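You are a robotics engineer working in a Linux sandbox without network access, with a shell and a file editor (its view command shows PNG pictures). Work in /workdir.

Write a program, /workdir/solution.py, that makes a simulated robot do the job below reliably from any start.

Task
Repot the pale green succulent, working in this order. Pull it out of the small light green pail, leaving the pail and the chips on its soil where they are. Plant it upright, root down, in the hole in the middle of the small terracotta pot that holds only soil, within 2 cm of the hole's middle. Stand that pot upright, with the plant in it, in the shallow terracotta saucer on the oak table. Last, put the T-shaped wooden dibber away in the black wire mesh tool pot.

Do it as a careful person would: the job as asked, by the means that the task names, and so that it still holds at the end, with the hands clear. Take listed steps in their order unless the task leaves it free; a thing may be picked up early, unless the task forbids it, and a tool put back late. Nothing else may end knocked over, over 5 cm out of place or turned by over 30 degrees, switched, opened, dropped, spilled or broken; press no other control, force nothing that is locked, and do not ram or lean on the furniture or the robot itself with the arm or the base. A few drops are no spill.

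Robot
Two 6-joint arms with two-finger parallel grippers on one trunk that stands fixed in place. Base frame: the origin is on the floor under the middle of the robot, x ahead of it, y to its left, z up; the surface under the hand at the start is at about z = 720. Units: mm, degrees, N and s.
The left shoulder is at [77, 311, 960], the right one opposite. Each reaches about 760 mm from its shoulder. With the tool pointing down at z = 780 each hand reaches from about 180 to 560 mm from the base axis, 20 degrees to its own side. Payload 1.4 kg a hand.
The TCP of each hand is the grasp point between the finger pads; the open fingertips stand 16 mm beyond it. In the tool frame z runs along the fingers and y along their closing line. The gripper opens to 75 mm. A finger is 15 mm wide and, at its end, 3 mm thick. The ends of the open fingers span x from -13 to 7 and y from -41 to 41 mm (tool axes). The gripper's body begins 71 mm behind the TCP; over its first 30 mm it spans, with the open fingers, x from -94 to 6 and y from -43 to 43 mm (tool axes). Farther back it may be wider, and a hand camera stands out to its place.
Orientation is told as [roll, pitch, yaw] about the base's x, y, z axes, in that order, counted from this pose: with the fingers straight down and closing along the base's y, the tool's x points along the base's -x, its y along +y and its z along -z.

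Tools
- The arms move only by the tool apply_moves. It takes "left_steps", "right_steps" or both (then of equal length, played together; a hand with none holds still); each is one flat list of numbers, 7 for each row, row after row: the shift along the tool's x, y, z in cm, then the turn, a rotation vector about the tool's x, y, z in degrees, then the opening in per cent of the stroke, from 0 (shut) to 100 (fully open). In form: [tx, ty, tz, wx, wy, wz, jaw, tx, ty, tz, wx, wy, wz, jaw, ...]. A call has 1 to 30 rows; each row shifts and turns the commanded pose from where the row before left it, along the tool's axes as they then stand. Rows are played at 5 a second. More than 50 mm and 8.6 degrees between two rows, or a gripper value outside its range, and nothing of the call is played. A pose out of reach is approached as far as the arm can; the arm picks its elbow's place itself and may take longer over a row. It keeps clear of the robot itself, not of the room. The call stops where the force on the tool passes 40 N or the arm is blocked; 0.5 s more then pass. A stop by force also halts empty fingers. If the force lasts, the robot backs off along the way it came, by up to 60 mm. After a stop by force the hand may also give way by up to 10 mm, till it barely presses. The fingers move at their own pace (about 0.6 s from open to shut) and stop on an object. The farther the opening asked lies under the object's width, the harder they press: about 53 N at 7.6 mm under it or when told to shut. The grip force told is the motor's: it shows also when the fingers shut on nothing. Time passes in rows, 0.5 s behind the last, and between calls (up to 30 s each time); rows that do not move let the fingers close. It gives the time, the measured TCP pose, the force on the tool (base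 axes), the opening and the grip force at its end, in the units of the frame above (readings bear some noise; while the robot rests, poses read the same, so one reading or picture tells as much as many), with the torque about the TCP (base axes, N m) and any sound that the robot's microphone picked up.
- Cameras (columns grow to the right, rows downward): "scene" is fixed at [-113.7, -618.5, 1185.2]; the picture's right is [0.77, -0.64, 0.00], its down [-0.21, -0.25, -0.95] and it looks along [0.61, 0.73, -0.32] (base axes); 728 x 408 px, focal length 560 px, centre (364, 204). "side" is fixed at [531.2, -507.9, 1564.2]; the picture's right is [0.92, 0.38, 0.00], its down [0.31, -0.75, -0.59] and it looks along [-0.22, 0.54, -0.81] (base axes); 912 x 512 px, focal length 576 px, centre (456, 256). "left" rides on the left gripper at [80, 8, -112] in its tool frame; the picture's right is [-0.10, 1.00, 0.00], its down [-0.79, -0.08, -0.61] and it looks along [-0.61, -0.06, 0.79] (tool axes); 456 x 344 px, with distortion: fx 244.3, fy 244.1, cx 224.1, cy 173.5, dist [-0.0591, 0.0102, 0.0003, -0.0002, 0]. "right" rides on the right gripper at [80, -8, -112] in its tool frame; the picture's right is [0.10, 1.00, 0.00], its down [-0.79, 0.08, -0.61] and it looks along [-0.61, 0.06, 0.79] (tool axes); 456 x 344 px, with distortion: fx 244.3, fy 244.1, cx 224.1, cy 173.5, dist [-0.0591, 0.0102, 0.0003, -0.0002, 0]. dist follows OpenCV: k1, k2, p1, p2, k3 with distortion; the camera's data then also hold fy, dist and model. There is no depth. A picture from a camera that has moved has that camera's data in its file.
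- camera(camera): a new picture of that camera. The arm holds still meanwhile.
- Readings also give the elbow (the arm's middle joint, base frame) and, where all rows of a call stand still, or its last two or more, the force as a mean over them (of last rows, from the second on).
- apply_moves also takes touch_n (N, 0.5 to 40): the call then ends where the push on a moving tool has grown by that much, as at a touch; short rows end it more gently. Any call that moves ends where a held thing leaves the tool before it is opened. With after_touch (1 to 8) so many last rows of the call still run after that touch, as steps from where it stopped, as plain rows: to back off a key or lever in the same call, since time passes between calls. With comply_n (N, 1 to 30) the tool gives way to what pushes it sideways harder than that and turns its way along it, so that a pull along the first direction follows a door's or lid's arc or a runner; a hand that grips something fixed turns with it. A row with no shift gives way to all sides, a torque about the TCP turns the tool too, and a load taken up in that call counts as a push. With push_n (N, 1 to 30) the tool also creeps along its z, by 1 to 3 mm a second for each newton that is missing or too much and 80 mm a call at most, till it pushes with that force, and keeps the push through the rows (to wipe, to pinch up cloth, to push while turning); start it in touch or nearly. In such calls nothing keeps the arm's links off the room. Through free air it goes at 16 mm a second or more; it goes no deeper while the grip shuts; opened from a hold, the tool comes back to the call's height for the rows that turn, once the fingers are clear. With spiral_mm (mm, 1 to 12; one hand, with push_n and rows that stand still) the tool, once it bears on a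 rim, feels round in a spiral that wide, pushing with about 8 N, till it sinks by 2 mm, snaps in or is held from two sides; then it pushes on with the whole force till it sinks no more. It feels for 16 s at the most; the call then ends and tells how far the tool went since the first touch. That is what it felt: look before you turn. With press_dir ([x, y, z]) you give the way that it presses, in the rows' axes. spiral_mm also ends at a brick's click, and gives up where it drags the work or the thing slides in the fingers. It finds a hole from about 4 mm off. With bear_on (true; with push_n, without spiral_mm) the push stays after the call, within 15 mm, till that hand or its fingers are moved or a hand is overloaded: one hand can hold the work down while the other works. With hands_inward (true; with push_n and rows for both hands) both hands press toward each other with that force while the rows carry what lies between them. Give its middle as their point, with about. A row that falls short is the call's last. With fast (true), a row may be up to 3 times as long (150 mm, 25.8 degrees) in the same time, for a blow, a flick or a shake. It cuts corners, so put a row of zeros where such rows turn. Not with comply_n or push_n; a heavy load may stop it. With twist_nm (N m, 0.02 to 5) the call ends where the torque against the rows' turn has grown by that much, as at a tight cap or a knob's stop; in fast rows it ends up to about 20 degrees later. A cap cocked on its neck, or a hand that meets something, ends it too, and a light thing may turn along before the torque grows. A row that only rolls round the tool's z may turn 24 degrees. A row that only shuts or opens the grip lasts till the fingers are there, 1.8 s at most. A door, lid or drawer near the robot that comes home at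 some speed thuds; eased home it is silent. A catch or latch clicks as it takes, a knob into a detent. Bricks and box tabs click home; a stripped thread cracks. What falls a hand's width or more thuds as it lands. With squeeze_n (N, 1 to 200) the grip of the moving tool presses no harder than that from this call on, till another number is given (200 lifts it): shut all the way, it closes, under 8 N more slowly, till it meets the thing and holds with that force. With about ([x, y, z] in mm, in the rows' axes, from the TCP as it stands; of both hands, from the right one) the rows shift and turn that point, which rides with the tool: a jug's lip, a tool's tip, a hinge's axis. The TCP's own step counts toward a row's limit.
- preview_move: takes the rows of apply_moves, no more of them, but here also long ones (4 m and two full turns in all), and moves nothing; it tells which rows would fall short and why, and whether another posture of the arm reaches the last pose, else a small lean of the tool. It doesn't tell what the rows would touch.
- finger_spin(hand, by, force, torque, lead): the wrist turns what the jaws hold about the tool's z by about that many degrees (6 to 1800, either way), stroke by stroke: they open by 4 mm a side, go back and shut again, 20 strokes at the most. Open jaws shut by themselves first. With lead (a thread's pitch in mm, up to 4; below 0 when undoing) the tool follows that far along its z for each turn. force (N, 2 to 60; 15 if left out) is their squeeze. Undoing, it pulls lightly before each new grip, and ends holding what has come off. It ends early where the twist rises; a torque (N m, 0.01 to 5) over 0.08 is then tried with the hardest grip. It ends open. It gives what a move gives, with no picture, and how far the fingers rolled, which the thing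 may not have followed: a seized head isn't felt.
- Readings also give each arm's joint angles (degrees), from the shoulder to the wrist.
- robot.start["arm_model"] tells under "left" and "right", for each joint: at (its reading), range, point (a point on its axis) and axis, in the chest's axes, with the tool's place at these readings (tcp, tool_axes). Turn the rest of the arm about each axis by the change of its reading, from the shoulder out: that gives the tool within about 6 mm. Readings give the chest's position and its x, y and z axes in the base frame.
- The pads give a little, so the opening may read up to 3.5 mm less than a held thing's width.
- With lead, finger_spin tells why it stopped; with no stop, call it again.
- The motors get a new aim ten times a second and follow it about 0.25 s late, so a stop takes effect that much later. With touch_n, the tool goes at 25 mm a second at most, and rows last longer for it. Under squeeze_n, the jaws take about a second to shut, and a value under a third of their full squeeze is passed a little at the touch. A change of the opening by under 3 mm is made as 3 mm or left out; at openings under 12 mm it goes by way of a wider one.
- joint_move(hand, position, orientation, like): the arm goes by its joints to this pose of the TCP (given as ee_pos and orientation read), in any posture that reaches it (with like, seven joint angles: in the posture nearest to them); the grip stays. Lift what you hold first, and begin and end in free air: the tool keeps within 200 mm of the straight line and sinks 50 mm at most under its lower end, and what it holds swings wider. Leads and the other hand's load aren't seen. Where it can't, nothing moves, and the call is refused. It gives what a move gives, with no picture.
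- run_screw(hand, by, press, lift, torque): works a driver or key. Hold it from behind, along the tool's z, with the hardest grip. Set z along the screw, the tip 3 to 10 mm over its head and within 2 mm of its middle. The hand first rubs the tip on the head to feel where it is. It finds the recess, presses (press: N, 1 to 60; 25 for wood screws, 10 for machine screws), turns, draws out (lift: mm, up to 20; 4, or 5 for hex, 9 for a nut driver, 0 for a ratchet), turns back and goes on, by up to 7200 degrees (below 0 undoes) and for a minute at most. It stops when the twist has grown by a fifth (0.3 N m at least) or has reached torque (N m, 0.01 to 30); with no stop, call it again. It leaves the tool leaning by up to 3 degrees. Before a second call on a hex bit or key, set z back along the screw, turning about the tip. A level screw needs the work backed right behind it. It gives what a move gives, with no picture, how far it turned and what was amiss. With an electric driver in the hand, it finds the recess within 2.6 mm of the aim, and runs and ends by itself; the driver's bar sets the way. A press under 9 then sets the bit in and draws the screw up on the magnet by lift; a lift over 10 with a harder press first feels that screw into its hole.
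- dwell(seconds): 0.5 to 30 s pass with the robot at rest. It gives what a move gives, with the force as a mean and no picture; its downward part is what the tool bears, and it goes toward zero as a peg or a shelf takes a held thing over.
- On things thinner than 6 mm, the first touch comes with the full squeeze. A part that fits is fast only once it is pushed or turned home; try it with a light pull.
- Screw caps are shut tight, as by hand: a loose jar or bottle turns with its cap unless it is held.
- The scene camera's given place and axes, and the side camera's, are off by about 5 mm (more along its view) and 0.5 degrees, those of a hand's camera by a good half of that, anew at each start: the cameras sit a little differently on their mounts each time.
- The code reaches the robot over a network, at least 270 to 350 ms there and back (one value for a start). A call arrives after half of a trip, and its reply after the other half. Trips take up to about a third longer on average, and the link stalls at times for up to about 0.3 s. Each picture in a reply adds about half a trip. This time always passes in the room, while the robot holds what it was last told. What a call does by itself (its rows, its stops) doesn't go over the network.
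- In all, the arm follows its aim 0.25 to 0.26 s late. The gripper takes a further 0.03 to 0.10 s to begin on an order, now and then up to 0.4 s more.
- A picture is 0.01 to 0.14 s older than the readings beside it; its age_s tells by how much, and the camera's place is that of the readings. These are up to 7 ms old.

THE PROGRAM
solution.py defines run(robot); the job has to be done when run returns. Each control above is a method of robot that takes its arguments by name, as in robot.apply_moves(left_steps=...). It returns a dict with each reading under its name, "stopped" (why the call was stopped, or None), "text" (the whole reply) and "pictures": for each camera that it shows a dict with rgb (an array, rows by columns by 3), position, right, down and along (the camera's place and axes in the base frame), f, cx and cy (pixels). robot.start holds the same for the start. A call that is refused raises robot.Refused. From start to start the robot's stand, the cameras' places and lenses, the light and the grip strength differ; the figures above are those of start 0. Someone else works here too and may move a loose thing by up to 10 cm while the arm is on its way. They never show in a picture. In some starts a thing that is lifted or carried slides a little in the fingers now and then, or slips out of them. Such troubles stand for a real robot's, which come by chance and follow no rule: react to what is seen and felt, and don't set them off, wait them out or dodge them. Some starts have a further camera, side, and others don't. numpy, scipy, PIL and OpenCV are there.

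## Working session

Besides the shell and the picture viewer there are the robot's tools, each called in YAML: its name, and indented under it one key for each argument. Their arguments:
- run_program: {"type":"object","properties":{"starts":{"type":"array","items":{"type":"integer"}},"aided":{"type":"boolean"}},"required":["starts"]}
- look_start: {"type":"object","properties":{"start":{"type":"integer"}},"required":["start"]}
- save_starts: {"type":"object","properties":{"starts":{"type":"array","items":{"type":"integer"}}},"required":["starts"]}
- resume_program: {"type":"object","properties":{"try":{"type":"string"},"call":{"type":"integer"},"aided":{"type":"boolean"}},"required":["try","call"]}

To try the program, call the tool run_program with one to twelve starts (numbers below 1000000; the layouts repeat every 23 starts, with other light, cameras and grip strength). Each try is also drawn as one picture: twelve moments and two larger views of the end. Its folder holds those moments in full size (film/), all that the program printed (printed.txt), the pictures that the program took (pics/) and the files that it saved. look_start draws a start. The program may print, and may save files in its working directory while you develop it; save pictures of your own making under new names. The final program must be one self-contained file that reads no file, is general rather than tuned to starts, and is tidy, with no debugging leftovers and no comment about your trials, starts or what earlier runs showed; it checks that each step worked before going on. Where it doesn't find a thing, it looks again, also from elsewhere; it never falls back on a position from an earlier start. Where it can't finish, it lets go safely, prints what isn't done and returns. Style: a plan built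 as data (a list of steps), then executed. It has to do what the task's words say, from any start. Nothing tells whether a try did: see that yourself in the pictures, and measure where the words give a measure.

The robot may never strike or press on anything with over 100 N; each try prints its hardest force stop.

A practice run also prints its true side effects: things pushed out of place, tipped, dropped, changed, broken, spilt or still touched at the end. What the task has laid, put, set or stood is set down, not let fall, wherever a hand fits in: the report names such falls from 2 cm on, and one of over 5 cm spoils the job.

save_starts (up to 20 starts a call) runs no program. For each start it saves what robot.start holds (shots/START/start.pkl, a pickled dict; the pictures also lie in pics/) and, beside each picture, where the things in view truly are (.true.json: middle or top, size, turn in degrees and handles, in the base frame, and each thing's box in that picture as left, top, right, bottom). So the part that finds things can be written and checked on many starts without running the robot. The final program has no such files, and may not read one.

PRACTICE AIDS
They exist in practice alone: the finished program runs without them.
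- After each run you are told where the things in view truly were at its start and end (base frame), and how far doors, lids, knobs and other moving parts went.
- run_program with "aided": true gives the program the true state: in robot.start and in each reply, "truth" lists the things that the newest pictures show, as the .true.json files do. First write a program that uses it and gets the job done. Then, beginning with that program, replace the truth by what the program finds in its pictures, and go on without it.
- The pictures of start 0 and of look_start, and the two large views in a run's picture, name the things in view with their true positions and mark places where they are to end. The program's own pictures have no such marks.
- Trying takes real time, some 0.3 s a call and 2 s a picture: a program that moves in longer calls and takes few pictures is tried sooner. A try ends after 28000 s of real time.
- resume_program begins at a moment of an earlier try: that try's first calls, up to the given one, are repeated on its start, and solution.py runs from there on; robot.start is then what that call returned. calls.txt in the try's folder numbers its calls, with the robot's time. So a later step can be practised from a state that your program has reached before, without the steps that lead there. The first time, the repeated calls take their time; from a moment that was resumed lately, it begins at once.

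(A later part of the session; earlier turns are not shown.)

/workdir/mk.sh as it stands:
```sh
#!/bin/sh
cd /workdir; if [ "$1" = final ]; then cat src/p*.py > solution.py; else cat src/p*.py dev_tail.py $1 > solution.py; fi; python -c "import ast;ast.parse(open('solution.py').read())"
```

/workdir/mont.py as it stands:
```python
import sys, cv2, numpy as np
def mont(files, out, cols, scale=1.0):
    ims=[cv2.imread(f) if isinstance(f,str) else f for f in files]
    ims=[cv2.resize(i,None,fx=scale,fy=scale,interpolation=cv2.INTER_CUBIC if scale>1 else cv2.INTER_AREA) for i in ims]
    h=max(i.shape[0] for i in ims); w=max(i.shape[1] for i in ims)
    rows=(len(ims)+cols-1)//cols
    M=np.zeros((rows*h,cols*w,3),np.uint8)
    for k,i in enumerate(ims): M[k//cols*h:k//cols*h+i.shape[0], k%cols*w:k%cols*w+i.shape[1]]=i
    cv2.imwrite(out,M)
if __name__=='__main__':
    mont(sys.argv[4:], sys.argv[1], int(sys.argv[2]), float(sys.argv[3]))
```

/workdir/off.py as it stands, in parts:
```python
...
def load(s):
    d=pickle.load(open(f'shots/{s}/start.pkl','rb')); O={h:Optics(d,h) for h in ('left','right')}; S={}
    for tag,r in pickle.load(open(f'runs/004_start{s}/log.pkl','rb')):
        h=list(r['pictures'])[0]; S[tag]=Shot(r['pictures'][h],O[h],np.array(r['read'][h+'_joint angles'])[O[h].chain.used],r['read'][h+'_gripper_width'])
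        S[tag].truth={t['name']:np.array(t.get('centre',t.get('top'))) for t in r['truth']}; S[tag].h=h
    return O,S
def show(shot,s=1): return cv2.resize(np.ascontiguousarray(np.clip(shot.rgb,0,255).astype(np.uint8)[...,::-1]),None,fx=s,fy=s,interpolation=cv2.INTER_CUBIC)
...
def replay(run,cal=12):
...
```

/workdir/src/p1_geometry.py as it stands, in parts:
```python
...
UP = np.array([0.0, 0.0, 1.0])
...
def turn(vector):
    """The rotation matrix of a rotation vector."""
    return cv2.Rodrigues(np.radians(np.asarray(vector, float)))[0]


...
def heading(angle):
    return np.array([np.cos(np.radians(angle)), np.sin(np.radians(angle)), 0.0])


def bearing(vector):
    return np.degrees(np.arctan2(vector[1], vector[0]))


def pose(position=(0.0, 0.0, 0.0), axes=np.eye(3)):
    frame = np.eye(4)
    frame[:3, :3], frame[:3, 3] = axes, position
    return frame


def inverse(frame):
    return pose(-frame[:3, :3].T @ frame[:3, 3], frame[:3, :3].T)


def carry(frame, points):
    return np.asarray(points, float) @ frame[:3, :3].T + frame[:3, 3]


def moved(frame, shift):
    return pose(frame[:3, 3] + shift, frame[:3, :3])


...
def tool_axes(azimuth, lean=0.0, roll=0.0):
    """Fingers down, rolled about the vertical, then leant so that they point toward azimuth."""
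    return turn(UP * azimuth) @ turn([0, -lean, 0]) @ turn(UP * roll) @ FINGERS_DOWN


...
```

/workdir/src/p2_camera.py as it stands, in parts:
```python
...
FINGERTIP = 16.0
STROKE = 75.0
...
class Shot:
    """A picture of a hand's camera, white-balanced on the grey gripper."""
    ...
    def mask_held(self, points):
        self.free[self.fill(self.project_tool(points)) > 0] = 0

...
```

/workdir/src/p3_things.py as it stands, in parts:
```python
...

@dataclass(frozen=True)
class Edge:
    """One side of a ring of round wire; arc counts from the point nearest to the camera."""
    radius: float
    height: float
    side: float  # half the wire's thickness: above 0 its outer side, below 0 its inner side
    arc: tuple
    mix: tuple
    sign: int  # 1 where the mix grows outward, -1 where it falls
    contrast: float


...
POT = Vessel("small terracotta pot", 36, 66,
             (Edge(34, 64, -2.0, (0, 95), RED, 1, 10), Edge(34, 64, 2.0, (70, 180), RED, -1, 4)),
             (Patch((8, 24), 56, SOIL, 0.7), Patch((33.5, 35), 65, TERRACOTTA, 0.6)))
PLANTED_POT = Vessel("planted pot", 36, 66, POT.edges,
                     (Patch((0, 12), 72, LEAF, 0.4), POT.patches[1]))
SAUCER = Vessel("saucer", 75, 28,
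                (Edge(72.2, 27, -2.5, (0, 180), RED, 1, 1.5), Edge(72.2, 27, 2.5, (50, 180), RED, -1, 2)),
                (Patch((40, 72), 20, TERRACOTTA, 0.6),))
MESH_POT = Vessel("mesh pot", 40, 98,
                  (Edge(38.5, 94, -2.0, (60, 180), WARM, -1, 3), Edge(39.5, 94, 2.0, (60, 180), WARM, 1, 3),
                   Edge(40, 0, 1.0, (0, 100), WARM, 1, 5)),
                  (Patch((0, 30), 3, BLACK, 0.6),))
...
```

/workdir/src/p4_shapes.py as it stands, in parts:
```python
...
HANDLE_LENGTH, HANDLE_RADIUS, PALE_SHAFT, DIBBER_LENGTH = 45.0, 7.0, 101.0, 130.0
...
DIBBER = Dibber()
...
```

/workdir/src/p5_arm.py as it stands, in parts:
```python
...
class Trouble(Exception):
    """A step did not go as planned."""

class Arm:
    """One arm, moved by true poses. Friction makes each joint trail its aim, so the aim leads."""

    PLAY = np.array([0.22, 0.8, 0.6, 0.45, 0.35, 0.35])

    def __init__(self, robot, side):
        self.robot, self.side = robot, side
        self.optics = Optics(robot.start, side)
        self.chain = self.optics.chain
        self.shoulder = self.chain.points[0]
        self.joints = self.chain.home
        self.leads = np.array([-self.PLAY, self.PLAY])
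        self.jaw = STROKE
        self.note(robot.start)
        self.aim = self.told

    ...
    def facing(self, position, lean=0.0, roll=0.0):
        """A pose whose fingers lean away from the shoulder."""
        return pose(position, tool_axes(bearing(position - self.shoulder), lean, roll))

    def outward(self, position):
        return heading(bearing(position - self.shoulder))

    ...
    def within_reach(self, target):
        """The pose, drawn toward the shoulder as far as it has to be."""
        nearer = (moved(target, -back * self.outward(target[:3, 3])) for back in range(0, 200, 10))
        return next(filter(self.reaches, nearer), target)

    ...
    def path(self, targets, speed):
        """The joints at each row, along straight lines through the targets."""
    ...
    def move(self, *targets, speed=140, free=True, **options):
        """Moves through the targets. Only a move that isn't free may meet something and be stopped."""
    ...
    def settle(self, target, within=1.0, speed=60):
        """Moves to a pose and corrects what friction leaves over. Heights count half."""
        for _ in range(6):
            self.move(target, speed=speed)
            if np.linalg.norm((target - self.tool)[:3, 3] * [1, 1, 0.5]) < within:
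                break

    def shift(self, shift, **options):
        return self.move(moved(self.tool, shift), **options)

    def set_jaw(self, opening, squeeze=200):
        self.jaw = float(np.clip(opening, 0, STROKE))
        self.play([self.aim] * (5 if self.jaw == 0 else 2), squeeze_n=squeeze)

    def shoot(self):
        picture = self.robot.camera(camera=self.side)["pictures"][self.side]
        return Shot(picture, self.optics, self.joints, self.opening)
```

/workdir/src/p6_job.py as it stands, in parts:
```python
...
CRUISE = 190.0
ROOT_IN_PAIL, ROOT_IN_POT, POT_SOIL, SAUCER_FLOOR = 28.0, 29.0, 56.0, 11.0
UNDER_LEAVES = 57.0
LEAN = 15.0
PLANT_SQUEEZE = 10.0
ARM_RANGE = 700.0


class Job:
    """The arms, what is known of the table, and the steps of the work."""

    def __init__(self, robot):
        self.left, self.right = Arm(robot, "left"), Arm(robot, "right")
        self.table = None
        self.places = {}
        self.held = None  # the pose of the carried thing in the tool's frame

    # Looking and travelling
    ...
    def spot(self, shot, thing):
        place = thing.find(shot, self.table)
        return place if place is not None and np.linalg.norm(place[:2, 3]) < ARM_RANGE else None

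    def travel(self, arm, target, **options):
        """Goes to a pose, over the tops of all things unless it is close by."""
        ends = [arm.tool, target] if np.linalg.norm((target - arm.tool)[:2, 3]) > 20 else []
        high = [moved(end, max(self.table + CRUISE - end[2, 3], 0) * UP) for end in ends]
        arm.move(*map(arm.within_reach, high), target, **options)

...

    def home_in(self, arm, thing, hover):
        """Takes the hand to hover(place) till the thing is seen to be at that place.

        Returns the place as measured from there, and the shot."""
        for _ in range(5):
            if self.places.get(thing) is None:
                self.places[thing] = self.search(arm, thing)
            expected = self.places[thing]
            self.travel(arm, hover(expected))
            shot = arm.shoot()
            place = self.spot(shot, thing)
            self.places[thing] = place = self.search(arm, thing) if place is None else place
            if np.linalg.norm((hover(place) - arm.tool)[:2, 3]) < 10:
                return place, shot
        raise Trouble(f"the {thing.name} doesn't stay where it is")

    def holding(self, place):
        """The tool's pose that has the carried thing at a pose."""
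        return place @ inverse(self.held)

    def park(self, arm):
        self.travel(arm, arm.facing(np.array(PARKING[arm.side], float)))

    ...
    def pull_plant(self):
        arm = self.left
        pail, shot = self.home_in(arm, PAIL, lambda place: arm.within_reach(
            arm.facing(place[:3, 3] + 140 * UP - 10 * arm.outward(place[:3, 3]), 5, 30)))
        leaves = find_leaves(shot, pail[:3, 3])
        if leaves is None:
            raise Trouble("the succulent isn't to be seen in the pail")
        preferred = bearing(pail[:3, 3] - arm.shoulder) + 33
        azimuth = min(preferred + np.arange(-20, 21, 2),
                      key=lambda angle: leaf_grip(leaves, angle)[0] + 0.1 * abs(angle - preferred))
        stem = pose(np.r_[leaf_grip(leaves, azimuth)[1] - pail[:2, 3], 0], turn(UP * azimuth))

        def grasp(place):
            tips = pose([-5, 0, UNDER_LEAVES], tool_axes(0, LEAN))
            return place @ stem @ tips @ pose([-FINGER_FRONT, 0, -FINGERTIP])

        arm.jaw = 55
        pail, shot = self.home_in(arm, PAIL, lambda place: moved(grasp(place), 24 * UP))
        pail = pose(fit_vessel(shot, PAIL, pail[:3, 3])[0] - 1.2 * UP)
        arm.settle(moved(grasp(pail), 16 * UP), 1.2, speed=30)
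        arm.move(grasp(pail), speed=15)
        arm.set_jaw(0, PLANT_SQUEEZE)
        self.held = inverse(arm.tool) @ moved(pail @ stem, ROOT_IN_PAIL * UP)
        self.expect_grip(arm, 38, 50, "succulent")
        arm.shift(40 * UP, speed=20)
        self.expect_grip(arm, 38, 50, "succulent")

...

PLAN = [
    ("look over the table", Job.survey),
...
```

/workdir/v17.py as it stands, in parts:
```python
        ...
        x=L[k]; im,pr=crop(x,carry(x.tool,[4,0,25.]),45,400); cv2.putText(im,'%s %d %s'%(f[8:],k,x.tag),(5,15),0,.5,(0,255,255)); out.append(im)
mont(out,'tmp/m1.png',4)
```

```bash
cd /workdir; tail -n +27 runs/012_start5/dev.txt | cut -c1-190
```

```text
27 survey camer l
   spot green pail [494.9 203.2 722.8]
   spot small terracotta pot [348.4   2.6 722.8]
   spot saucer [ 283.  -160.   722.8]
   spot mesh pot [ 514.4 -199.8  722.8]
   spot dibber [ 424.7 -190.7  729.8]
28 pull_plant:home_in:travel apply l t50 [484.3 205.4 861.2] w74.7 f[0 0 1]
29 pull_plant:home_in camer l
   spot green pail [495.3 199.2 722.8]
30 pull_plant:home_in:travel apply l t52 [489.2 198.9 820.3] w54.6 f[ 5  0 -1]
31 pull_plant:home_in camer l
   spot green pail [494.8 196.6 722.8]
32 pull_plant apply l t54 [489.2 196.4 810.8] w54.6 f[-2  1  1]
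33 pull_plant apply l t55 [488.1 195.6 811.2] w54.6 f[ 2  0 -2]
34 pull_plant apply l t57 [488.9 194.3 796.1] w54.6 f[0 0 1]
35 pull_plant apply l t60 [488.6 194.1 795. ] w44.6 f[2 0 3]
36 pull_plant apply l t63 [490.1 193.8 834.2] w44.6 f[ 2  0 -2]
37 plant:home_in:travel apply l t68 [344.8   2.2 852.1] w44.6 f[1 0 1]
38 plant:home_in camer l plant(353,0,827,1,-154.0)
   spot small terracotta pot [345.   -1.4 722.8]
39 plant apply l t70 [343.2   1.7 835.3] w44.6 f[1 0 2]
40 plant apply l t71 [342.1  -0.8 830.8] w44.6 f[1 0 2]
41 plant apply l t72 [342.2   0.1 830. ] w44.6 f[0 0 1]
42 plant apply l t75 [341.4   0.2 817.5] w44.6 f[ 2 -3  0]
43 plant apply l t77 [342.4  -1.3 804.6] w44.6 f[-2  3  4]
44 plant apply l t79 [342.   -1.4 804.9] w51.8 f[0 0 0]
45 plant apply l t81 [343.8  -2.  817.4] w51.8 f[ 1  0 -3]
46 plant apply l t82 [344.   -2.2 818.3] w74.7 f[ 2  0 -2]
47 plant apply l t84 [344.   -2.3 858.6] w74.7 f[ 0  0 -2]
48 plant camer l plant(351,-4,780,0,-155.0)
49 plant:park:travel apply l t88 [279.2 329.8 998.4] w74.7 f[-2  0 -1]
50 take_pot:home_in:travel apply r t93 [320.7 -26.7 827.7] w74.7 f[0 0 1]
51 take_pot:home_in camer r
   spot planted pot [346.2  -1.8 722.8]
52 take_pot:home_in:travel apply r t95 [321.9 -27.6 781.7] w74.7 f[-1 -1  2]
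53 take_pot:home_in camer r
   spot planted pot [346.6  -2.5 722.8]
54 take_pot apply r t97 [328.7 -22.5 782. ] w74.7 f[-2 -2  0]
55 take_pot apply r t98 [327.3 -21.8 780.9] w74.7 f[-1 -1  2]
56 take_pot apply r t99 [328.7 -23.9 781.2] w74.7 f[ 1  2 -2]
57 take_pot apply r t100 [328.  -22.9 781.8] w74.7 f[ 1  2 -1]
58 take_pot apply r t102 [327.2 -21.7 781.7] w74.7 f[ 2  2 -2]
59 take_pot apply r t103 [328.  -22.5 781.7] w74.7 f[ 0  0 -2]
60 take_pot apply r t105 [346.1  -5.9 782. ] w74.7 f[-3 -2  2]
61 take_pot camer r
62 take_pot apply r t108 [345.9  -5.7 782. ] w70.4 f[-2 -3  0]
63 take_pot apply r t110 [341.7 -10.7 817.8] w70.4 f[ 1  1 -4]
64 take_pot camer r plant(346,-9,814,2,-155.0) pot(345,-5,788,2,-90.0)
65 stand_pot apply r t113 [ 278.  -165.6  825.2] w70.4 f[ 2  2 -2]
66 stand_pot camer r plant(282,-164,823,1,-169.0) pot(283,-160,797,1,-104.0)
   spot saucer [ 286.4 -161.5  722.8]
67 stand_pot apply r t116 [ 278.7 -165.3  796.3] w70.4 f[-1  0 -1]
68 stand_pot apply r t118 [ 279.1 -164.5  789.4] w70.4 f[-1 -1  3]
69 stand_pot camer r plant(284,-164,788,1,-169.0) pot(285,-160,761,1,-104.0)
70 stand_pot apply r t120 [ 281.7 -162.9  789.4] w75.0 f[-1 -1  2]
71 stand_pot apply r t122 [ 256.9 -176.7  803.4] w75.0 f[ 3  1 -2]
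72 stand_pot apply r t124 [ 260.1 -175.7  856.4] w75.0 f[ 0 -1 -1]
73 stand_pot camer r plant(284,-164,788,0,-169.0) pot(284,-160,761,0,-104.0)
74 take_dibber:home_in:travel apply r t131 [ 426.7 -195.8  801.6] w65.1 f[2 0 2]
75 take_dibber:home_in:travel apply r t132 [ 426.  -196.2  800.8] w65.1 f[0 1 2]
76 take_dibber:home_in camer r
   spot dibber [ 427.4 -189.5  729.8]
77 take_dibber apply r t134 [ 427.4 -192.6  761.6] w65.1 f[ 0 -2  2]
78 take_dibber camer r mesh(524,-199,769,0,-90.0)
79 take_dibber apply r t137 [ 428.5 -195.1  741.2] w65.1 f[-2  0  2]
80 take_dibber camer r mesh(525,-198,769,0,-90.0)
81 take_dibber apply r t140 [ 430.  -195.   740.8] w42.8 f[-2  1  2]
82 take_dibber apply r t141 [ 430.4 -195.8  781.6] w42.8 f[ 0  1 -3]
83 take_dibber camer r dib(431,-127,766,1,-89.0) mesh(526,-198,769,0,-90.0)
84 stow_dibber:home_in:travel apply r t148 [ 515.5 -200.9  890.7] w42.8 f[0 0 2]
85 stow_dibber:home_in camer r dib(470,-214,840,36,14.0)
   spot mesh pot None
86 stow_dibber:home_in:search:travel apply r t151 [ 465.3 -208.4  932.6] w42.8 f[-4 -2 -2]
87 stow_dibber:home_in:search camer r dib(416,-222,885,32,14.0)
   spot mesh pot None
88 stow_dibber:home_in:search:travel apply r t154 [ 368.9 -230.8  934.7] w42.8 f[3 0 1]
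89 stow_dibber:home_in:search camer r dib(320,-243,888,32,14.0)
   spot mesh pot None
90 stow_dibber:home_in:search:travel apply r t157 [ 426.1 -125.6  930.3] w42.8 f[-5 -2 -2]
91 stow_dibber:home_in:search camer r dib(382,-148,883,32,26.0)
   spot mesh pot [ 520.9 -194.8  722.8]
92 stow_dibber:home_in:travel apply r t160 [ 520.8 -195.8  890. ] w42.8 f[-4  0  0]
93 stow_dibber:home_in camer r dib(476,-207,838,37,14.0)
   spot mesh pot None
94 stow_dibber:home_in:search:travel apply r t163 [ 472.7 -205.   934.1] w42.8 f[7 0 1]
95 stow_dibber:home_in:search camer r dib(424,-217,885,33,14.0)
   spot mesh pot [ 523.3 -195.9  722.8]
96 stow_dibber:home_in:travel apply r t165 [ 524.4 -197.1  894.4] w42.8 f[0 0 2]
97 stow_dibber:home_in camer r dib(480,-208,843,38,14.0)
   spot mesh pot None
98 stow_dibber:home_in:search:travel apply r t168 [ 473.2 -207.2  932.5] w42.8 f[ 0  0 -2]
99 stow_dibber:home_in:search camer r dib(424,-220,884,32,13.0)
   spot mesh pot None
100 stow_dibber:home_in:search:travel apply r t171 [ 378.4 -226.8  935.5] w42.8 f[4 1 1]
101 stow_dibber:home_in:search camer r dib(330,-239,887,33,13.0)
   spot mesh pot None
102 stow_dibber:home_in:search:travel apply r t174 [ 434.3 -125.3  930.1] w42.8 f[-5 -2 -1]
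103 stow_dibber:home_in:search camer r dib(390,-148,883,32,26.0)
   spot mesh pot [ 521.4 -195.2  722.8]
104 stow_dibber:home_in:travel apply r t177 [ 523.1 -195.5  894.6] w42.8 f[-2  0  1]
105 stow_dibber:home_in camer r dib(478,-206,843,38,14.0)
   spot mesh pot None
106 stow_dibber:home_in:search:travel apply r t180 [ 473.1 -204.6  933.3] w42.8 f[5 1 1]
107 stow_dibber:home_in:search camer r dib(424,-218,885,32,13.0)
   spot mesh pot [ 523.1 -194.6  722.8]
108 stow_dibber:home_in:travel apply r t182 [ 524.3 -195.4  893.6] w42.8 f[2 0 2]
109 stow_dibber:home_in camer r dib(479,-207,842,37,14.0)
   spot mesh pot None
110 stow_dibber:home_in:search:travel apply r t185 [ 471.8 -205.5  931.1] w42.8 f[6 1 1]
111 stow_dibber:home_in:search camer r dib(422,-219,883,32,14.0)
   spot mesh pot [ 523.1 -194.5  722.8]
   TROUBLE the mesh pot doesn't stay where it is
```

View /workdir/runs/012_start5/film.png

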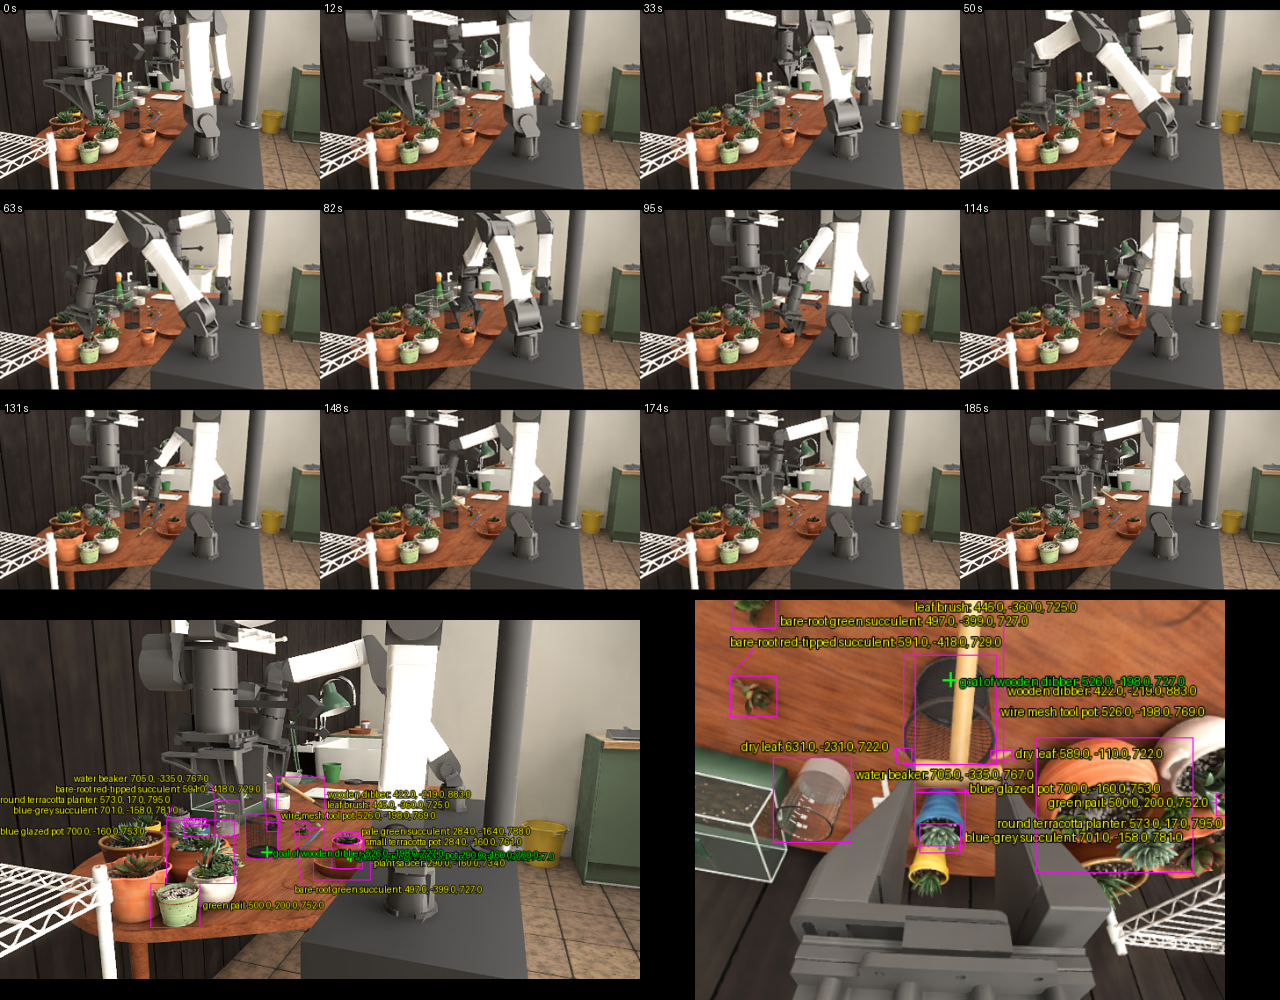

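```bash
cd /workdir; cat > v18.py <<'E'
from off import *
run=sys.argv[1]; import os
f='tmp/%s.pkl'%run
if not os.path.exists(f): pickle.dump(replay(run),open(f,'wb'))
O,S,t=pickle.load(open(f,'rb')); out=[]
for n in map(int,sys.argv[2:]):
    im=show(S[n]); cv2.putText(im,'%d %s'%(n,S[n].tag),(5,15),0,.5,(0,255,255)); out.append(im)
mont(out,'tmp/m1.png',3 if len(out)<10 else 4)
E
rm -f tmp/m1.png; python v18.py 012_start5 48 51 53 61 66 73 76 80 85
```

```text
(no output)
```

View /workdir/tmp/m1.png

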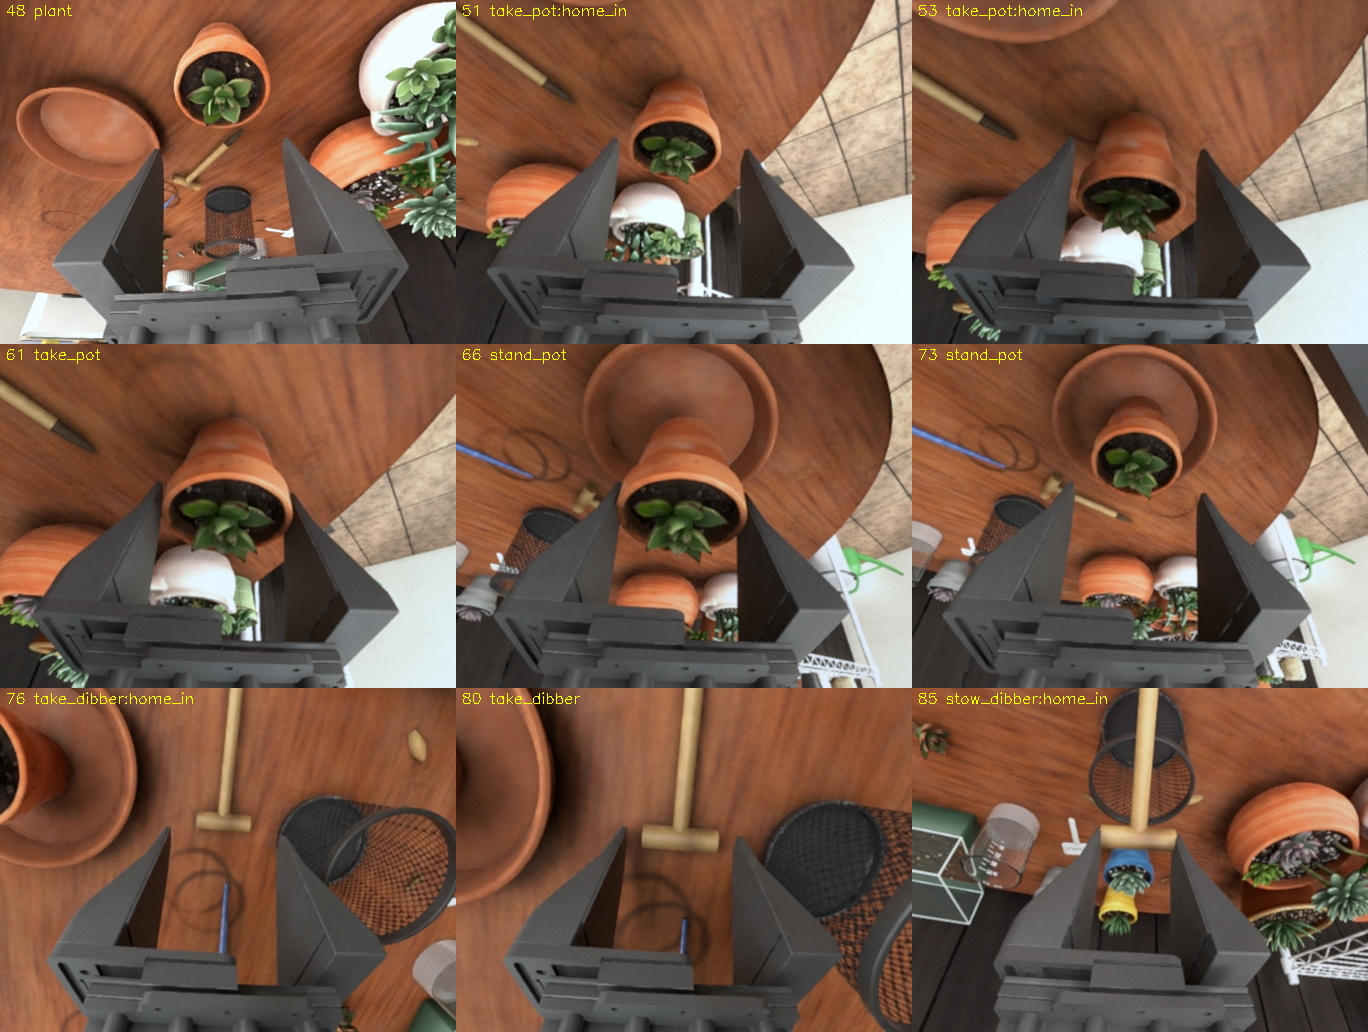

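```bash
cd /workdir
python - <<'E'
p='/workdir/src/p5_arm.py'; s=open(p).read()
s=s.replace('''class Arm:
''','''@dataclass(frozen=True)
class Load:
    """A thing to carry: the openings and the squeeze that hold it, and boxes around it."""
    name: str
    widths: tuple
    squeeze: float
    boxes: tuple


class Arm:
''')
s=s.replace('''        self.jaw = STROKE
''','''        self.jaw = STROKE
        self.load, self.load_pose = None, None
''')
s=s.replace('''        return Shot(picture, self.optics, self.joints, self.opening)''','''        shot = Shot(picture, self.optics, self.joints, self.opening)
        for box in self.load.boxes if self.load else ():
            shot.mask_held(carry(self.load_pose, list(itertools.product(*box))))
        return shot

    def grip(self, load, place):
        """Shuts the fingers on a thing whose own frame is at place."""
        self.set_jaw(0, load.squeeze)
        self.load, self.load_pose = load, inverse(self.tool) @ place
        self.check_grip()

    def check_grip(self):
        least, most = self.load.widths
        if not least < self.opening < most:
            raise Trouble(f"the {self.load.name} isn't held right")

    def release(self, opening):
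        self.set_jaw(opening)
        self.load = None

    def holding(self, place):
        """The tool's pose that has the load at place."""
        return place @ inverse(self.load_pose)

    def facing_load(self, position):
        """The tool's pose that has the load at position, with its x pointing away from the shoulder."""
        return self.holding(pose(position, turn(UP * bearing(position - self.shoulder))))''')
open(p,'w').write(s)
p='/workdir/src/p6_job.py'; s=open(p).read()
a=s.index('    def holding(self, place):'); b=s.index('    def park(self')
s=s[:a]+s[b:]
s=s.replace('''        self.held = None  # the pose of the carried thing in the tool's frame
''','')
s=s.replace('''ROOT_IN_PAIL, ROOT_IN_POT, POT_SOIL, SAUCER_FLOOR = 28.0, 29.0, 56.0, 11.0''','''ROOT_IN_PAIL, ROOT_IN_POT, POT_SOIL, SAUCER_FLOOR = 28.0, 35.0, 56.0, 8.0''')
s=s.replace('''PLANT_SQUEEZE = 10.0
ARM_RANGE = 700.0
''','''ARM_RANGE = 700.0

# Each load's frame lies at its lower end: the root's tip, the pot's foot, the dibber's point.
HELD_PLANT = Load("succulent", (38, 50), 10, (((-24, 24), (-26, 26), (30, 45)), ((-5, 5), (-5, 5), (0, 30))))
HELD_POT = Load("pot", (64, 74), 200, (((-30, 30), (-34, 34), (0, 70)),))
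HELD_DIBBER = Load("dibber", (5, 14), 200, (((-DIBBER_LENGTH, 0), (-8, 8), (-6, 6)),))
''')
a=s.index('        arm.set_jaw(0, PLANT_SQUEEZE)'); b=s.index('PLAN = [')
s=s[:a]+'''        arm.grip(HELD_PLANT, moved(pail @ stem, ROOT_IN_PAIL * UP))
        arm.shift(40 * UP, speed=20)
        arm.check_grip()
        arm.shoot()

    def plant(self):
        arm = self.left
        pot, _ = self.home_in(arm, POT, lambda place: arm.facing_load(place[:3, 3] + (POT_SOIL + 29) * UP))
        arm.check_grip()
        for aside in [np.zeros(3)] + [3.5 * heading(angle) for angle in range(0, 360, 60)]:
            hole = pot[:3, 3] + aside + POT_SOIL * UP
            arm.move(arm.facing_load(hole + 12 * UP), speed=40)
            arm.settle(arm.facing_load(hole + 6 * UP), 0.8, speed=25)
            arm.shoot()
            arm.move(arm.facing_load(hole - 7 * UP), speed=12)
            if (arm.tool @ arm.load_pose)[2, 3] < hole[2] - 3:
                break
            arm.shift(10 * UP, speed=25)
        else:
            raise Trouble("the root doesn't find the hole")
        arm.move(arm.facing_load(hole + (ROOT_IN_POT - POT_SOIL - 2) * UP), speed=15)
        arm.release(arm.opening + 8)
        arm.shift(8 * UP, speed=15)
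        arm.set_jaw(STROKE)
        arm.shift(40 * UP, speed=60)
        self.places[PLANTED_POT] = pot
        self.spot(arm.shoot(), PLANTED_POT)
        self.park(arm)

    # The pot

    def take_pot(self):
        arm = self.right

        def grasp(place, back=0.0, up=0.0):
            foot = place[:3, 3]
            return arm.facing(foot + (60 + up) * UP - back * arm.outward(foot), LEAN) @ pose([3, 0, 0])

        arm.jaw = STROKE
        self.home_in(arm, PLANTED_POT, lambda place: grasp(place, 32, 45))
        pot, _ = self.home_in(arm, PLANTED_POT, lambda place: grasp(place, 32))
        arm.settle(grasp(pot, 24), 1.0, speed=30)
        arm.move(grasp(pot), speed=20)
        self.spot(arm.shoot(), PLANTED_POT)
        arm.grip(HELD_POT, pot @ pose(axes=turn(UP * bearing(pot[:3, 3] - arm.shoulder))))
        arm.shift((SAUCER.height + 22) * UP, speed=50)
        arm.check_grip()
        arm.shoot()

    def stand_pot(self):
        arm = self.right
        saucer, _ = self.home_in(arm, SAUCER, lambda place: arm.facing_load(
            place[:3, 3] + (SAUCER.height + 16) * UP - 20 * arm.outward(place[:3, 3])), cruise=0)
        arm.check_grip()
        floor = saucer[:3, 3] + SAUCER_FLOOR * UP
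        arm.move(arm.facing_load(floor + 30 * UP), arm.facing_load(floor + 6 * UP), speed=40)
        arm.move(arm.facing_load(floor - 3 * UP), speed=12)
        arm.shoot()
        arm.release(STROKE)
        arm.shift(12 * UP - 32 * arm.outward(floor), speed=30)
        arm.shift(50 * UP, speed=80)
        self.spot(arm.shoot(), PLANTED_POT)

    # The dibber

    def take_dibber(self):
        arm = self.right

        def grasp(place):
            return place @ pose([30, 0, -HANDLE_RADIUS - 1], tool_axes(180, -20)) @ pose([4, 0, -FINGERTIP])

        arm.jaw = 26
        dibber, _ = self.home_in(arm, DIBBER, lambda place: moved(grasp(place), 60 * UP))
        arm.settle(moved(grasp(dibber), 20 * UP), 1.5)
        arm.move(grasp(dibber), speed=25)
        arm.shoot()
        arm.grip(HELD_DIBBER, dibber @ pose([DIBBER_LENGTH, 0, -1]))
        arm.shift(40 * UP, speed=60)
        arm.check_grip()
        arm.shoot()

    def stow_dibber(self):
        arm = self.right

        def tip_at(place, height):
            foot = place[:3, 3]
            axes = turn(UP * bearing(arm.shoulder - foot)) @ turn([0, 68, 0])
            return arm.holding(pose(foot + height * UP - 18 * arm.outward(foot), axes))

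        mesh, _ = self.home_in(arm, MESH_POT, lambda place: arm.within_reach(
            arm.facing(place[:3, 3] + 180 * UP - 35 * arm.outward(place[:3, 3]), 10)))
        arm.check_grip()
        arm.move(moved(arm.tool, 30 * UP), tip_at(mesh, MESH_POT.height + 25))
        arm.shoot()
        arm.move(tip_at(mesh, 50), speed=60)
        arm.shoot()
        arm.move(tip_at(mesh, 6), speed=40)
        arm.shoot()
        arm.release(26)
        arm.move(arm.tool @ pose([0, 0, -50]), speed=80)
        arm.shoot()
        self.travel(arm, arm.within_reach(arm.facing(mesh[:3, 3] + 200 * UP - 35 * arm.outward(mesh[:3, 3]), 10)))
        self.spot(arm.shoot(), MESH_POT)
        self.park(arm)


'''+s[b:]
s=s.replace("def travel(self, arm, target, **options):","def travel(self, arm, target, cruise=CRUISE):").replace("self.table + CRUISE - end","self.table + cruise - end").replace("high), target, **options)","high), target)")
s=s.replace("def home_in(self, arm, thing, hover):","def home_in(self, arm, thing, hover, cruise=CRUISE):").replace("self.travel(arm, hover(expected))","self.travel(arm, hover(expected), cruise)")
open(p,'w').write(s)
E
./mk.sh
```

```text
(no output)
```

run_program:
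  starts: [0,1,3]
  aided: true

```text
start 0: the program ran to its end; ended at 194 s after 116 calls; force stops 0; side effects: fresh pot is still touched; picture: runs/013_start0/film.png
truly, at the start (base frame, mm): green pail middle [550.0, 200.0, 752.0], turned -90.0 degrees; pale green succulent middle [547.0, 200.0, 773.0], turned -90.0 degrees; planting hole in the small terracotta pot top [400.0, 0.0, 749.0], turned -90.0 degrees; small terracotta pot middle [400.0, 0.0, 753.0], turned -90.0 degrees; plant saucer middle [340.0, -160.0, 734.0], turned -90.0 degrees; wooden dibber middle [480.0, -127.0, 726.0], turned -90.0 degrees; wire mesh tool pot middle [570.0, -200.0, 769.0], turned -90.0 degrees; white planted pot middle [527.0, 108.0, 784.0], turned -90.0 degrees; round terracotta planter middle [623.0, 17.0, 795.0], turned -90.0 degrees
truly, at the end (base frame, mm): green pail middle [550.0, 201.0, 752.0], turned -91.0 degrees; pale green succulent middle [285.0, 331.0, 982.0], turned -100.0 degrees; planting hole in the small terracotta pot top [275.0, 332.0, 953.0], turned -40.0 degrees; small terracotta pot middle [276.0, 333.0, 957.0], turned -40.0 degrees; plant saucer middle [340.0, -160.0, 734.0], turned -90.0 degrees; wooden dibber middle [480.0, -127.0, 726.0], turned -90.0 degrees; wire mesh tool pot middle [570.0, -200.0, 769.0], turned -90.0 degrees; round terracotta planter middle [623.0, 17.0, 795.0], turned -90.0 degrees; white planted pot middle [527.0, 108.0, 784.0], turned -90.0 degrees; dry leaf middle [639.0, -110.0, 722.0], turned -54.0 degrees; leaf brush middle [495.0, -360.0, 725.0], turned -87.0 degrees; coir tuft middle [566.0, 224.0, 771.0], turned 172.0 degrees; dry leaf middle [681.0, -231.0, 722.0],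 turned 56.0 degrees; blue-grey succulent middle [751.0, -158.0, 781.0], turned -90.0 degrees; bare-root green succulent middle [547.0, -399.0, 727.0], turned -85.0 degrees; blue glazed pot middle [750.0, -160.0, 753.0], turned -90.0 degrees
Stopped: the right arm can't reach [468. -19. 947.]. Not done: take the pot; stand it in the saucer; take the dibber; put it into the mesh pot

start 1: the program ran to its end; ended at 75 s after 39 calls; force stops 0; side effects: none; picture: runs/013_start1/film.png
truly, at the start (base frame, mm): green pail middle [500.0, 150.0, 752.0], turned -90.0 degrees; pale green succulent middle [497.0, 149.0, 773.0], turned -90.0 degrees; planting hole in the small terracotta pot top [350.0, -50.0, 749.0], turned -90.0 degrees; small terracotta pot middle [350.0, -50.0, 753.0], turned -90.0 degrees; plant saucer middle [290.0, -210.0, 734.0], turned -90.0 degrees; wooden dibber middle [430.0, -177.0, 726.0], turned -90.0 degrees; wire mesh tool pot middle [520.0, -250.0, 769.0], turned -90.0 degrees; white planted pot middle [477.0, 58.0, 784.0], turned -90.0 degrees; round terracotta planter middle [573.0, -33.0, 795.0], turned -90.0 degrees; dry leaf middle [589.0, -160.0, 722.0], turned -54.0 degrees; coir tuft middle [515.0, 174.0, 771.0], turned 173.0 degrees; leaf brush middle [445.0, -410.0, 725.0], turned -87.0 degrees; pebble middle [551.0, 180.0, 801.0], turned -119.0 degrees; pebble middle [584.0, 199.0, 800.0], turned -168.0 degrees
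truly, at the end (base frame, mm): green pail middle [500.0, 150.0, 752.0], turned -90.0 degrees; pale green succulent middle [497.0, 149.0, 773.0], turned -90.0 degrees; planting hole in the small terracotta pot top [350.0, -50.0, 749.0], turned -90.0 degrees; small terracotta pot middle [350.0, -50.0, 753.0], turned -90.0 degrees; plant saucer middle [290.0, -210.0, 734.0], turned -90.0 degrees; wooden dibber middle [430.0, -177.0, 726.0], turned -90.0 degrees; wire mesh tool pot middle [520.0, -250.0, 769.0], turned -90.0 degrees; bark chip middle [473.0, 149.0, 771.0], turned -101.0 degrees; bark chip middle [503.0, 178.0, 771.0], turned -143.0 degrees; pebble middle [551.0, 180.0, 801.0], turned -119.0 degrees; coir tuft middle [515.0, 174.0, 771.0], turned 173.0 degrees; pebble middle [557.0, 121.0, 800.0], turned -43.0 degrees; red-edged succulent middle [586.0, 153.0, 809.0], turned -90.0 degrees; pebble middle [584.0, 199.0, 800.0], turned -168.0 degrees; white planted pot middle [477.0, 58.0, 784.0], turned -90.0 degrees; frilled terracotta pot middle [591.0, 152.0, 767.0], turned -90.0 degrees
Stopped: the green pail is nowhere to be seen. Not done: pull the succulent out of the pail; plant it in the small pot; take the pot; stand it in the saucer; take the dibber; put it into the mesh pot

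start 3: the program ran to its end; ended at 247 s after 153 calls; force stops 0; side effects: fresh pot is still touched; picture: runs/013_start3/film.png
truly, at the start (base frame, mm): green pail middle [550.0, 200.0, 752.0], turned -90.0 degrees; pale green succulent middle [547.0, 200.0, 773.0], turned -90.0 degrees; planting hole in the small terracotta pot top [400.0, 0.0, 749.0], turned -90.0 degrees; small terracotta pot middle [400.0, 0.0, 753.0], turned -90.0 degrees; plant saucer middle [340.0, -160.0, 734.0], turned -90.0 degrees; wooden dibber middle [480.0, -127.0, 726.0], turned -90.0 degrees; wire mesh tool pot middle [570.0, -200.0, 769.0], turned -90.0 degrees; white planted pot middle [527.0, 108.0, 784.0], turned -90.0 degrees
truly, at the end (base frame, mm): green pail middle [548.0, 202.0, 752.0], turned -91.0 degrees; pale green succulent middle [236.0, -106.0, 930.0], turned -140.0 degrees; planting hole in the small terracotta pot top [233.0, -104.0, 899.0], turned -80.0 degrees; small terracotta pot middle [234.0, -104.0, 903.0], turned -80.0 degrees; plant saucer middle [340.0, -160.0, 734.0], turned -90.0 degrees; wooden dibber middle [480.0, -127.0, 726.0], turned -90.0 degrees; wire mesh tool pot middle [570.0, -200.0, 769.0], turned -90.0 degrees; coir tuft middle [564.0, 225.0, 771.0], turned 172.0 degrees; white planted pot middle [527.0, 108.0, 784.0], turned -90.0 degrees; red-edged succulent middle [636.0, 203.0, 809.0], turned -90.0 degrees; leaf brush middle [495.0, -360.0, 725.0], turned -87.0 degrees; round terracotta planter middle [623.0, 17.0, 795.0], turned -90.0 degrees
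Stopped: the saucer doesn't stay where it is. Not done: stand it in the saucer; take the dibber; put it into the mesh pot
```

```bash
cd /workdir; cat > dv.sh <<'E'
#!/bin/sh
# dv.sh RUN from to : compact dev log
awk -v a=$2 -v b=$3 '/^[0-9]/{n=$1} n>=a&&n<=b' /workdir/runs/$1/dev.txt | sed -e 's/:home_in/:h/; s/:travel/:t/; s/ apply / /; s/ camer / C /; s/\[ */[/g; s/  */ /g; s/small terracotta //' | cut -c1-170
E
chmod +x dv.sh; echo S0; ./dv.sh 013_start0 27 76; echo S1;  ./dv.sh 013_start1 27 40
```

```text
S0
27 survey C l
 spot green pail [542.8 203.6 721.1]
 spot pot None
 spot pot [395.4 -1.7 721.1]
 spot saucer [333. -160.3 721.1]
 spot mesh pot None
 spot mesh pot [564.4 -199. 721.1]
 spot dibber [474.7 -190.2 728.1]
28 pull_plant:h:t l t53 [533.1 204.4 852.7] w74.9 f[3 -1 1]
29 pull_plant:h C l
 spot green pail [546.5 199.5 721.1]
30 pull_plant:h:t l t55 [540.4 199. 816. ] w54.7 f[7 0 0]
31 pull_plant:h C l
 spot green pail [545.4 197.1 721.1]
32 pull_plant l t58 [539.2 196.3 811.1] w54.7 f[5 0 0]
33 pull_plant l t60 [537.2 196.3 792.4] w54.7 f[0 2 2]
34 pull_plant l t62 [535.2 196.5 788.7] w45.6 f[-5 2 1]
35 pull_plant l t66 [535.9 196. 829.2] w45.6 f[0 1 -3]
36 pull_plant C l pail(550,201,752,0,-91.0) plant(546,201,812,0,-92.0)
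37 plant:h:t l t71 [391. 2.6 842.9] w45.6 f[2 -1 1]
38 plant:h C l plant(401,-2,825,1,-151.0)
 spot pot [395. -1.9 721.1]
39 plant l t73 [391.4 4. 827.3] w45.6 f[4 -2 2]
40 plant l t74 [391.2 4.1 822.7] w45.6 f[-1 0 2]
41 plant l t76 [392.2 3. 825.2] w45.6 f[-3 4 -1]
42 plant l t77 [390.6 4.2 820.4] w45.6 f[0 1 0]
43 plant l t78 [394.3 3.6 825.3] w45.6 f[2 -1 -3]
44 plant l t79 [391.8 2.2 823.5] w45.6 f[2 -3 -1]
45 plant l t81 [391.9 6. 822.1] w45.6 f[4 -4 -1]
46 plant C l plant(400,0,804,1,-152.0)
47 plant l t84 [390.1 5. 816.4] w45.6 f[-1 1 5]
48 plant l t85 [390.6 4.1 827.6] w45.6 f[0 0 -2]
49 plant l t86 [396.7 2.6 830.3] w45.6 f[-4 2 0]
50 plant l t88 [395. 4.6 820. ] w45.6 f[-1 -1 1]
51 plant l t89 [394.4 5.1 823.5] w45.6 f[3 -2 -1]
52 plant l t91 [396.7 3.6 822.8] w45.6 f[-2 1 0]
53 plant l t92 [394.7 2.6 822. ] w45.6 f[-2 3 0]
54 plant l t93 [395.1 3.6 823.9] w45.6 f[1 -1 -2]
55 plant C l plant(405,-2,805,1,-151.0)
56 plant l t96 [395.4 4.1 816.1] w45.6 f[-1 1 6]
57 plant l t98 [395.2 5.2 825.3] w45.6 f[0 0 -2]
58 plant l t99 [390.9 9.3 827.9] w45.6 f[4 -4 -1]
59 plant l t101 [394.3 5.9 820.1] w45.6 f[-4 2 1]
60 plant l t102 [394.2 7.7 821.8] w45.6 f[2 -1 -2]
61 plant l t103 [394.3 5.8 822.5] w45.6 f[3 -3 -1]
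62 plant l t104 [394.3 7.4 824.2] w45.6 f[-1 1 -2]
63 plant l t106 [393.3 6.9 822.8] w45.6 f[-4 4 1]
64 plant C l plant(402,1,806,1,-151.0)
65 plant l t109 [393.5 5.8 815.9] w45.6 f[1 -1 7]
66 plant l t110 [393.8 6.3 825. ] w45.6 f[-1 0 -2]
67 plant l t112 [389.4 9.5 827.3] w45.6 f[0 0 -2]
68 plant l t113 [389.2 8.2 818.9] w45.6 f[-2 1 1]
69 plant l t114 [390.2 6.5 824.7] w45.6 f[4 -3 -2]
70 plant C l plant(400,2,807,2,-150.0)
71 plant l t117 [390.9 5.8 815.8] w45.6 f[-2 2 6]
72 plant l t119 [391.2 6.9 825.6] w45.6 f[0 -1 -3]
73 plant l t120 [389.6 4.9 828.2] w45.6 f[0 0 -3]
74 plant l t122 [388.1 3.6 819.5] w45.6 f[0 1 1]
75 plant l t123 [388.7 4.9 823.1] w45.6 f[1 -2 -2]
76 plant l t124 [389.8 3. 822.9] w45.6 f[7 -5 -1]
S1
27 survey C l
 spot green pail None
 spot green pail None
 spot green pail None
 spot green pail None
 spot green pail None
 spot green pail None
 spot pot None
 spot pot None
 spot pot None
 spot pot None
 spot pot None
 spot pot None
 spot saucer None
 spot saucer None
 spot saucer None
 spot saucer None
 spot saucer None
 spot saucer None
 spot mesh pot None
 spot mesh pot None
 spot mesh pot None
 spot mesh pot None
 spot mesh pot None
 spot mesh pot None
 spot dibber None
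 spot dibber None
 spot dibber None
 spot dibber None
 spot dibber None
 spot dibber None
28 pull_plant:h:search:t l t58 [328.1 328.9 1001. ] w75.0 f[2 0 2]
29 pull_plant:h:search C l
 spot green pail None
30 pull_plant:h:search:t l t61 [338.3 149.1 996.9] w75.0 f[-3 2 -1]
31 pull_plant:h:search C l
 spot green pail None
32 pull_plant:h:search:t l t65 [339.2 -2.2 1001.7] w75.0 f[-3 5 -3]
33 pull_plant:h:search C l
 spot green pail None
34 pull_plant:h:search:t l t68 [377.5 0.4 928.6] w75.0 f[3 -4 2]
35 pull_plant:h:search C l
 spot green pail None
36 pull_plant:h:search:t l t70 [360.4 40.4 936.3] w75.0 f[1 -2 1]
37 pull_plant:h:search C l
 spot green pail None
38 pull_plant:h:search:t l t74 [422.4 171.9 948.7] w75.0 f[-1 -1 1]
39 pull_plant:h:search C l
 spot green pail None
 TROUBLE the green pail is nowhere to be seen
```

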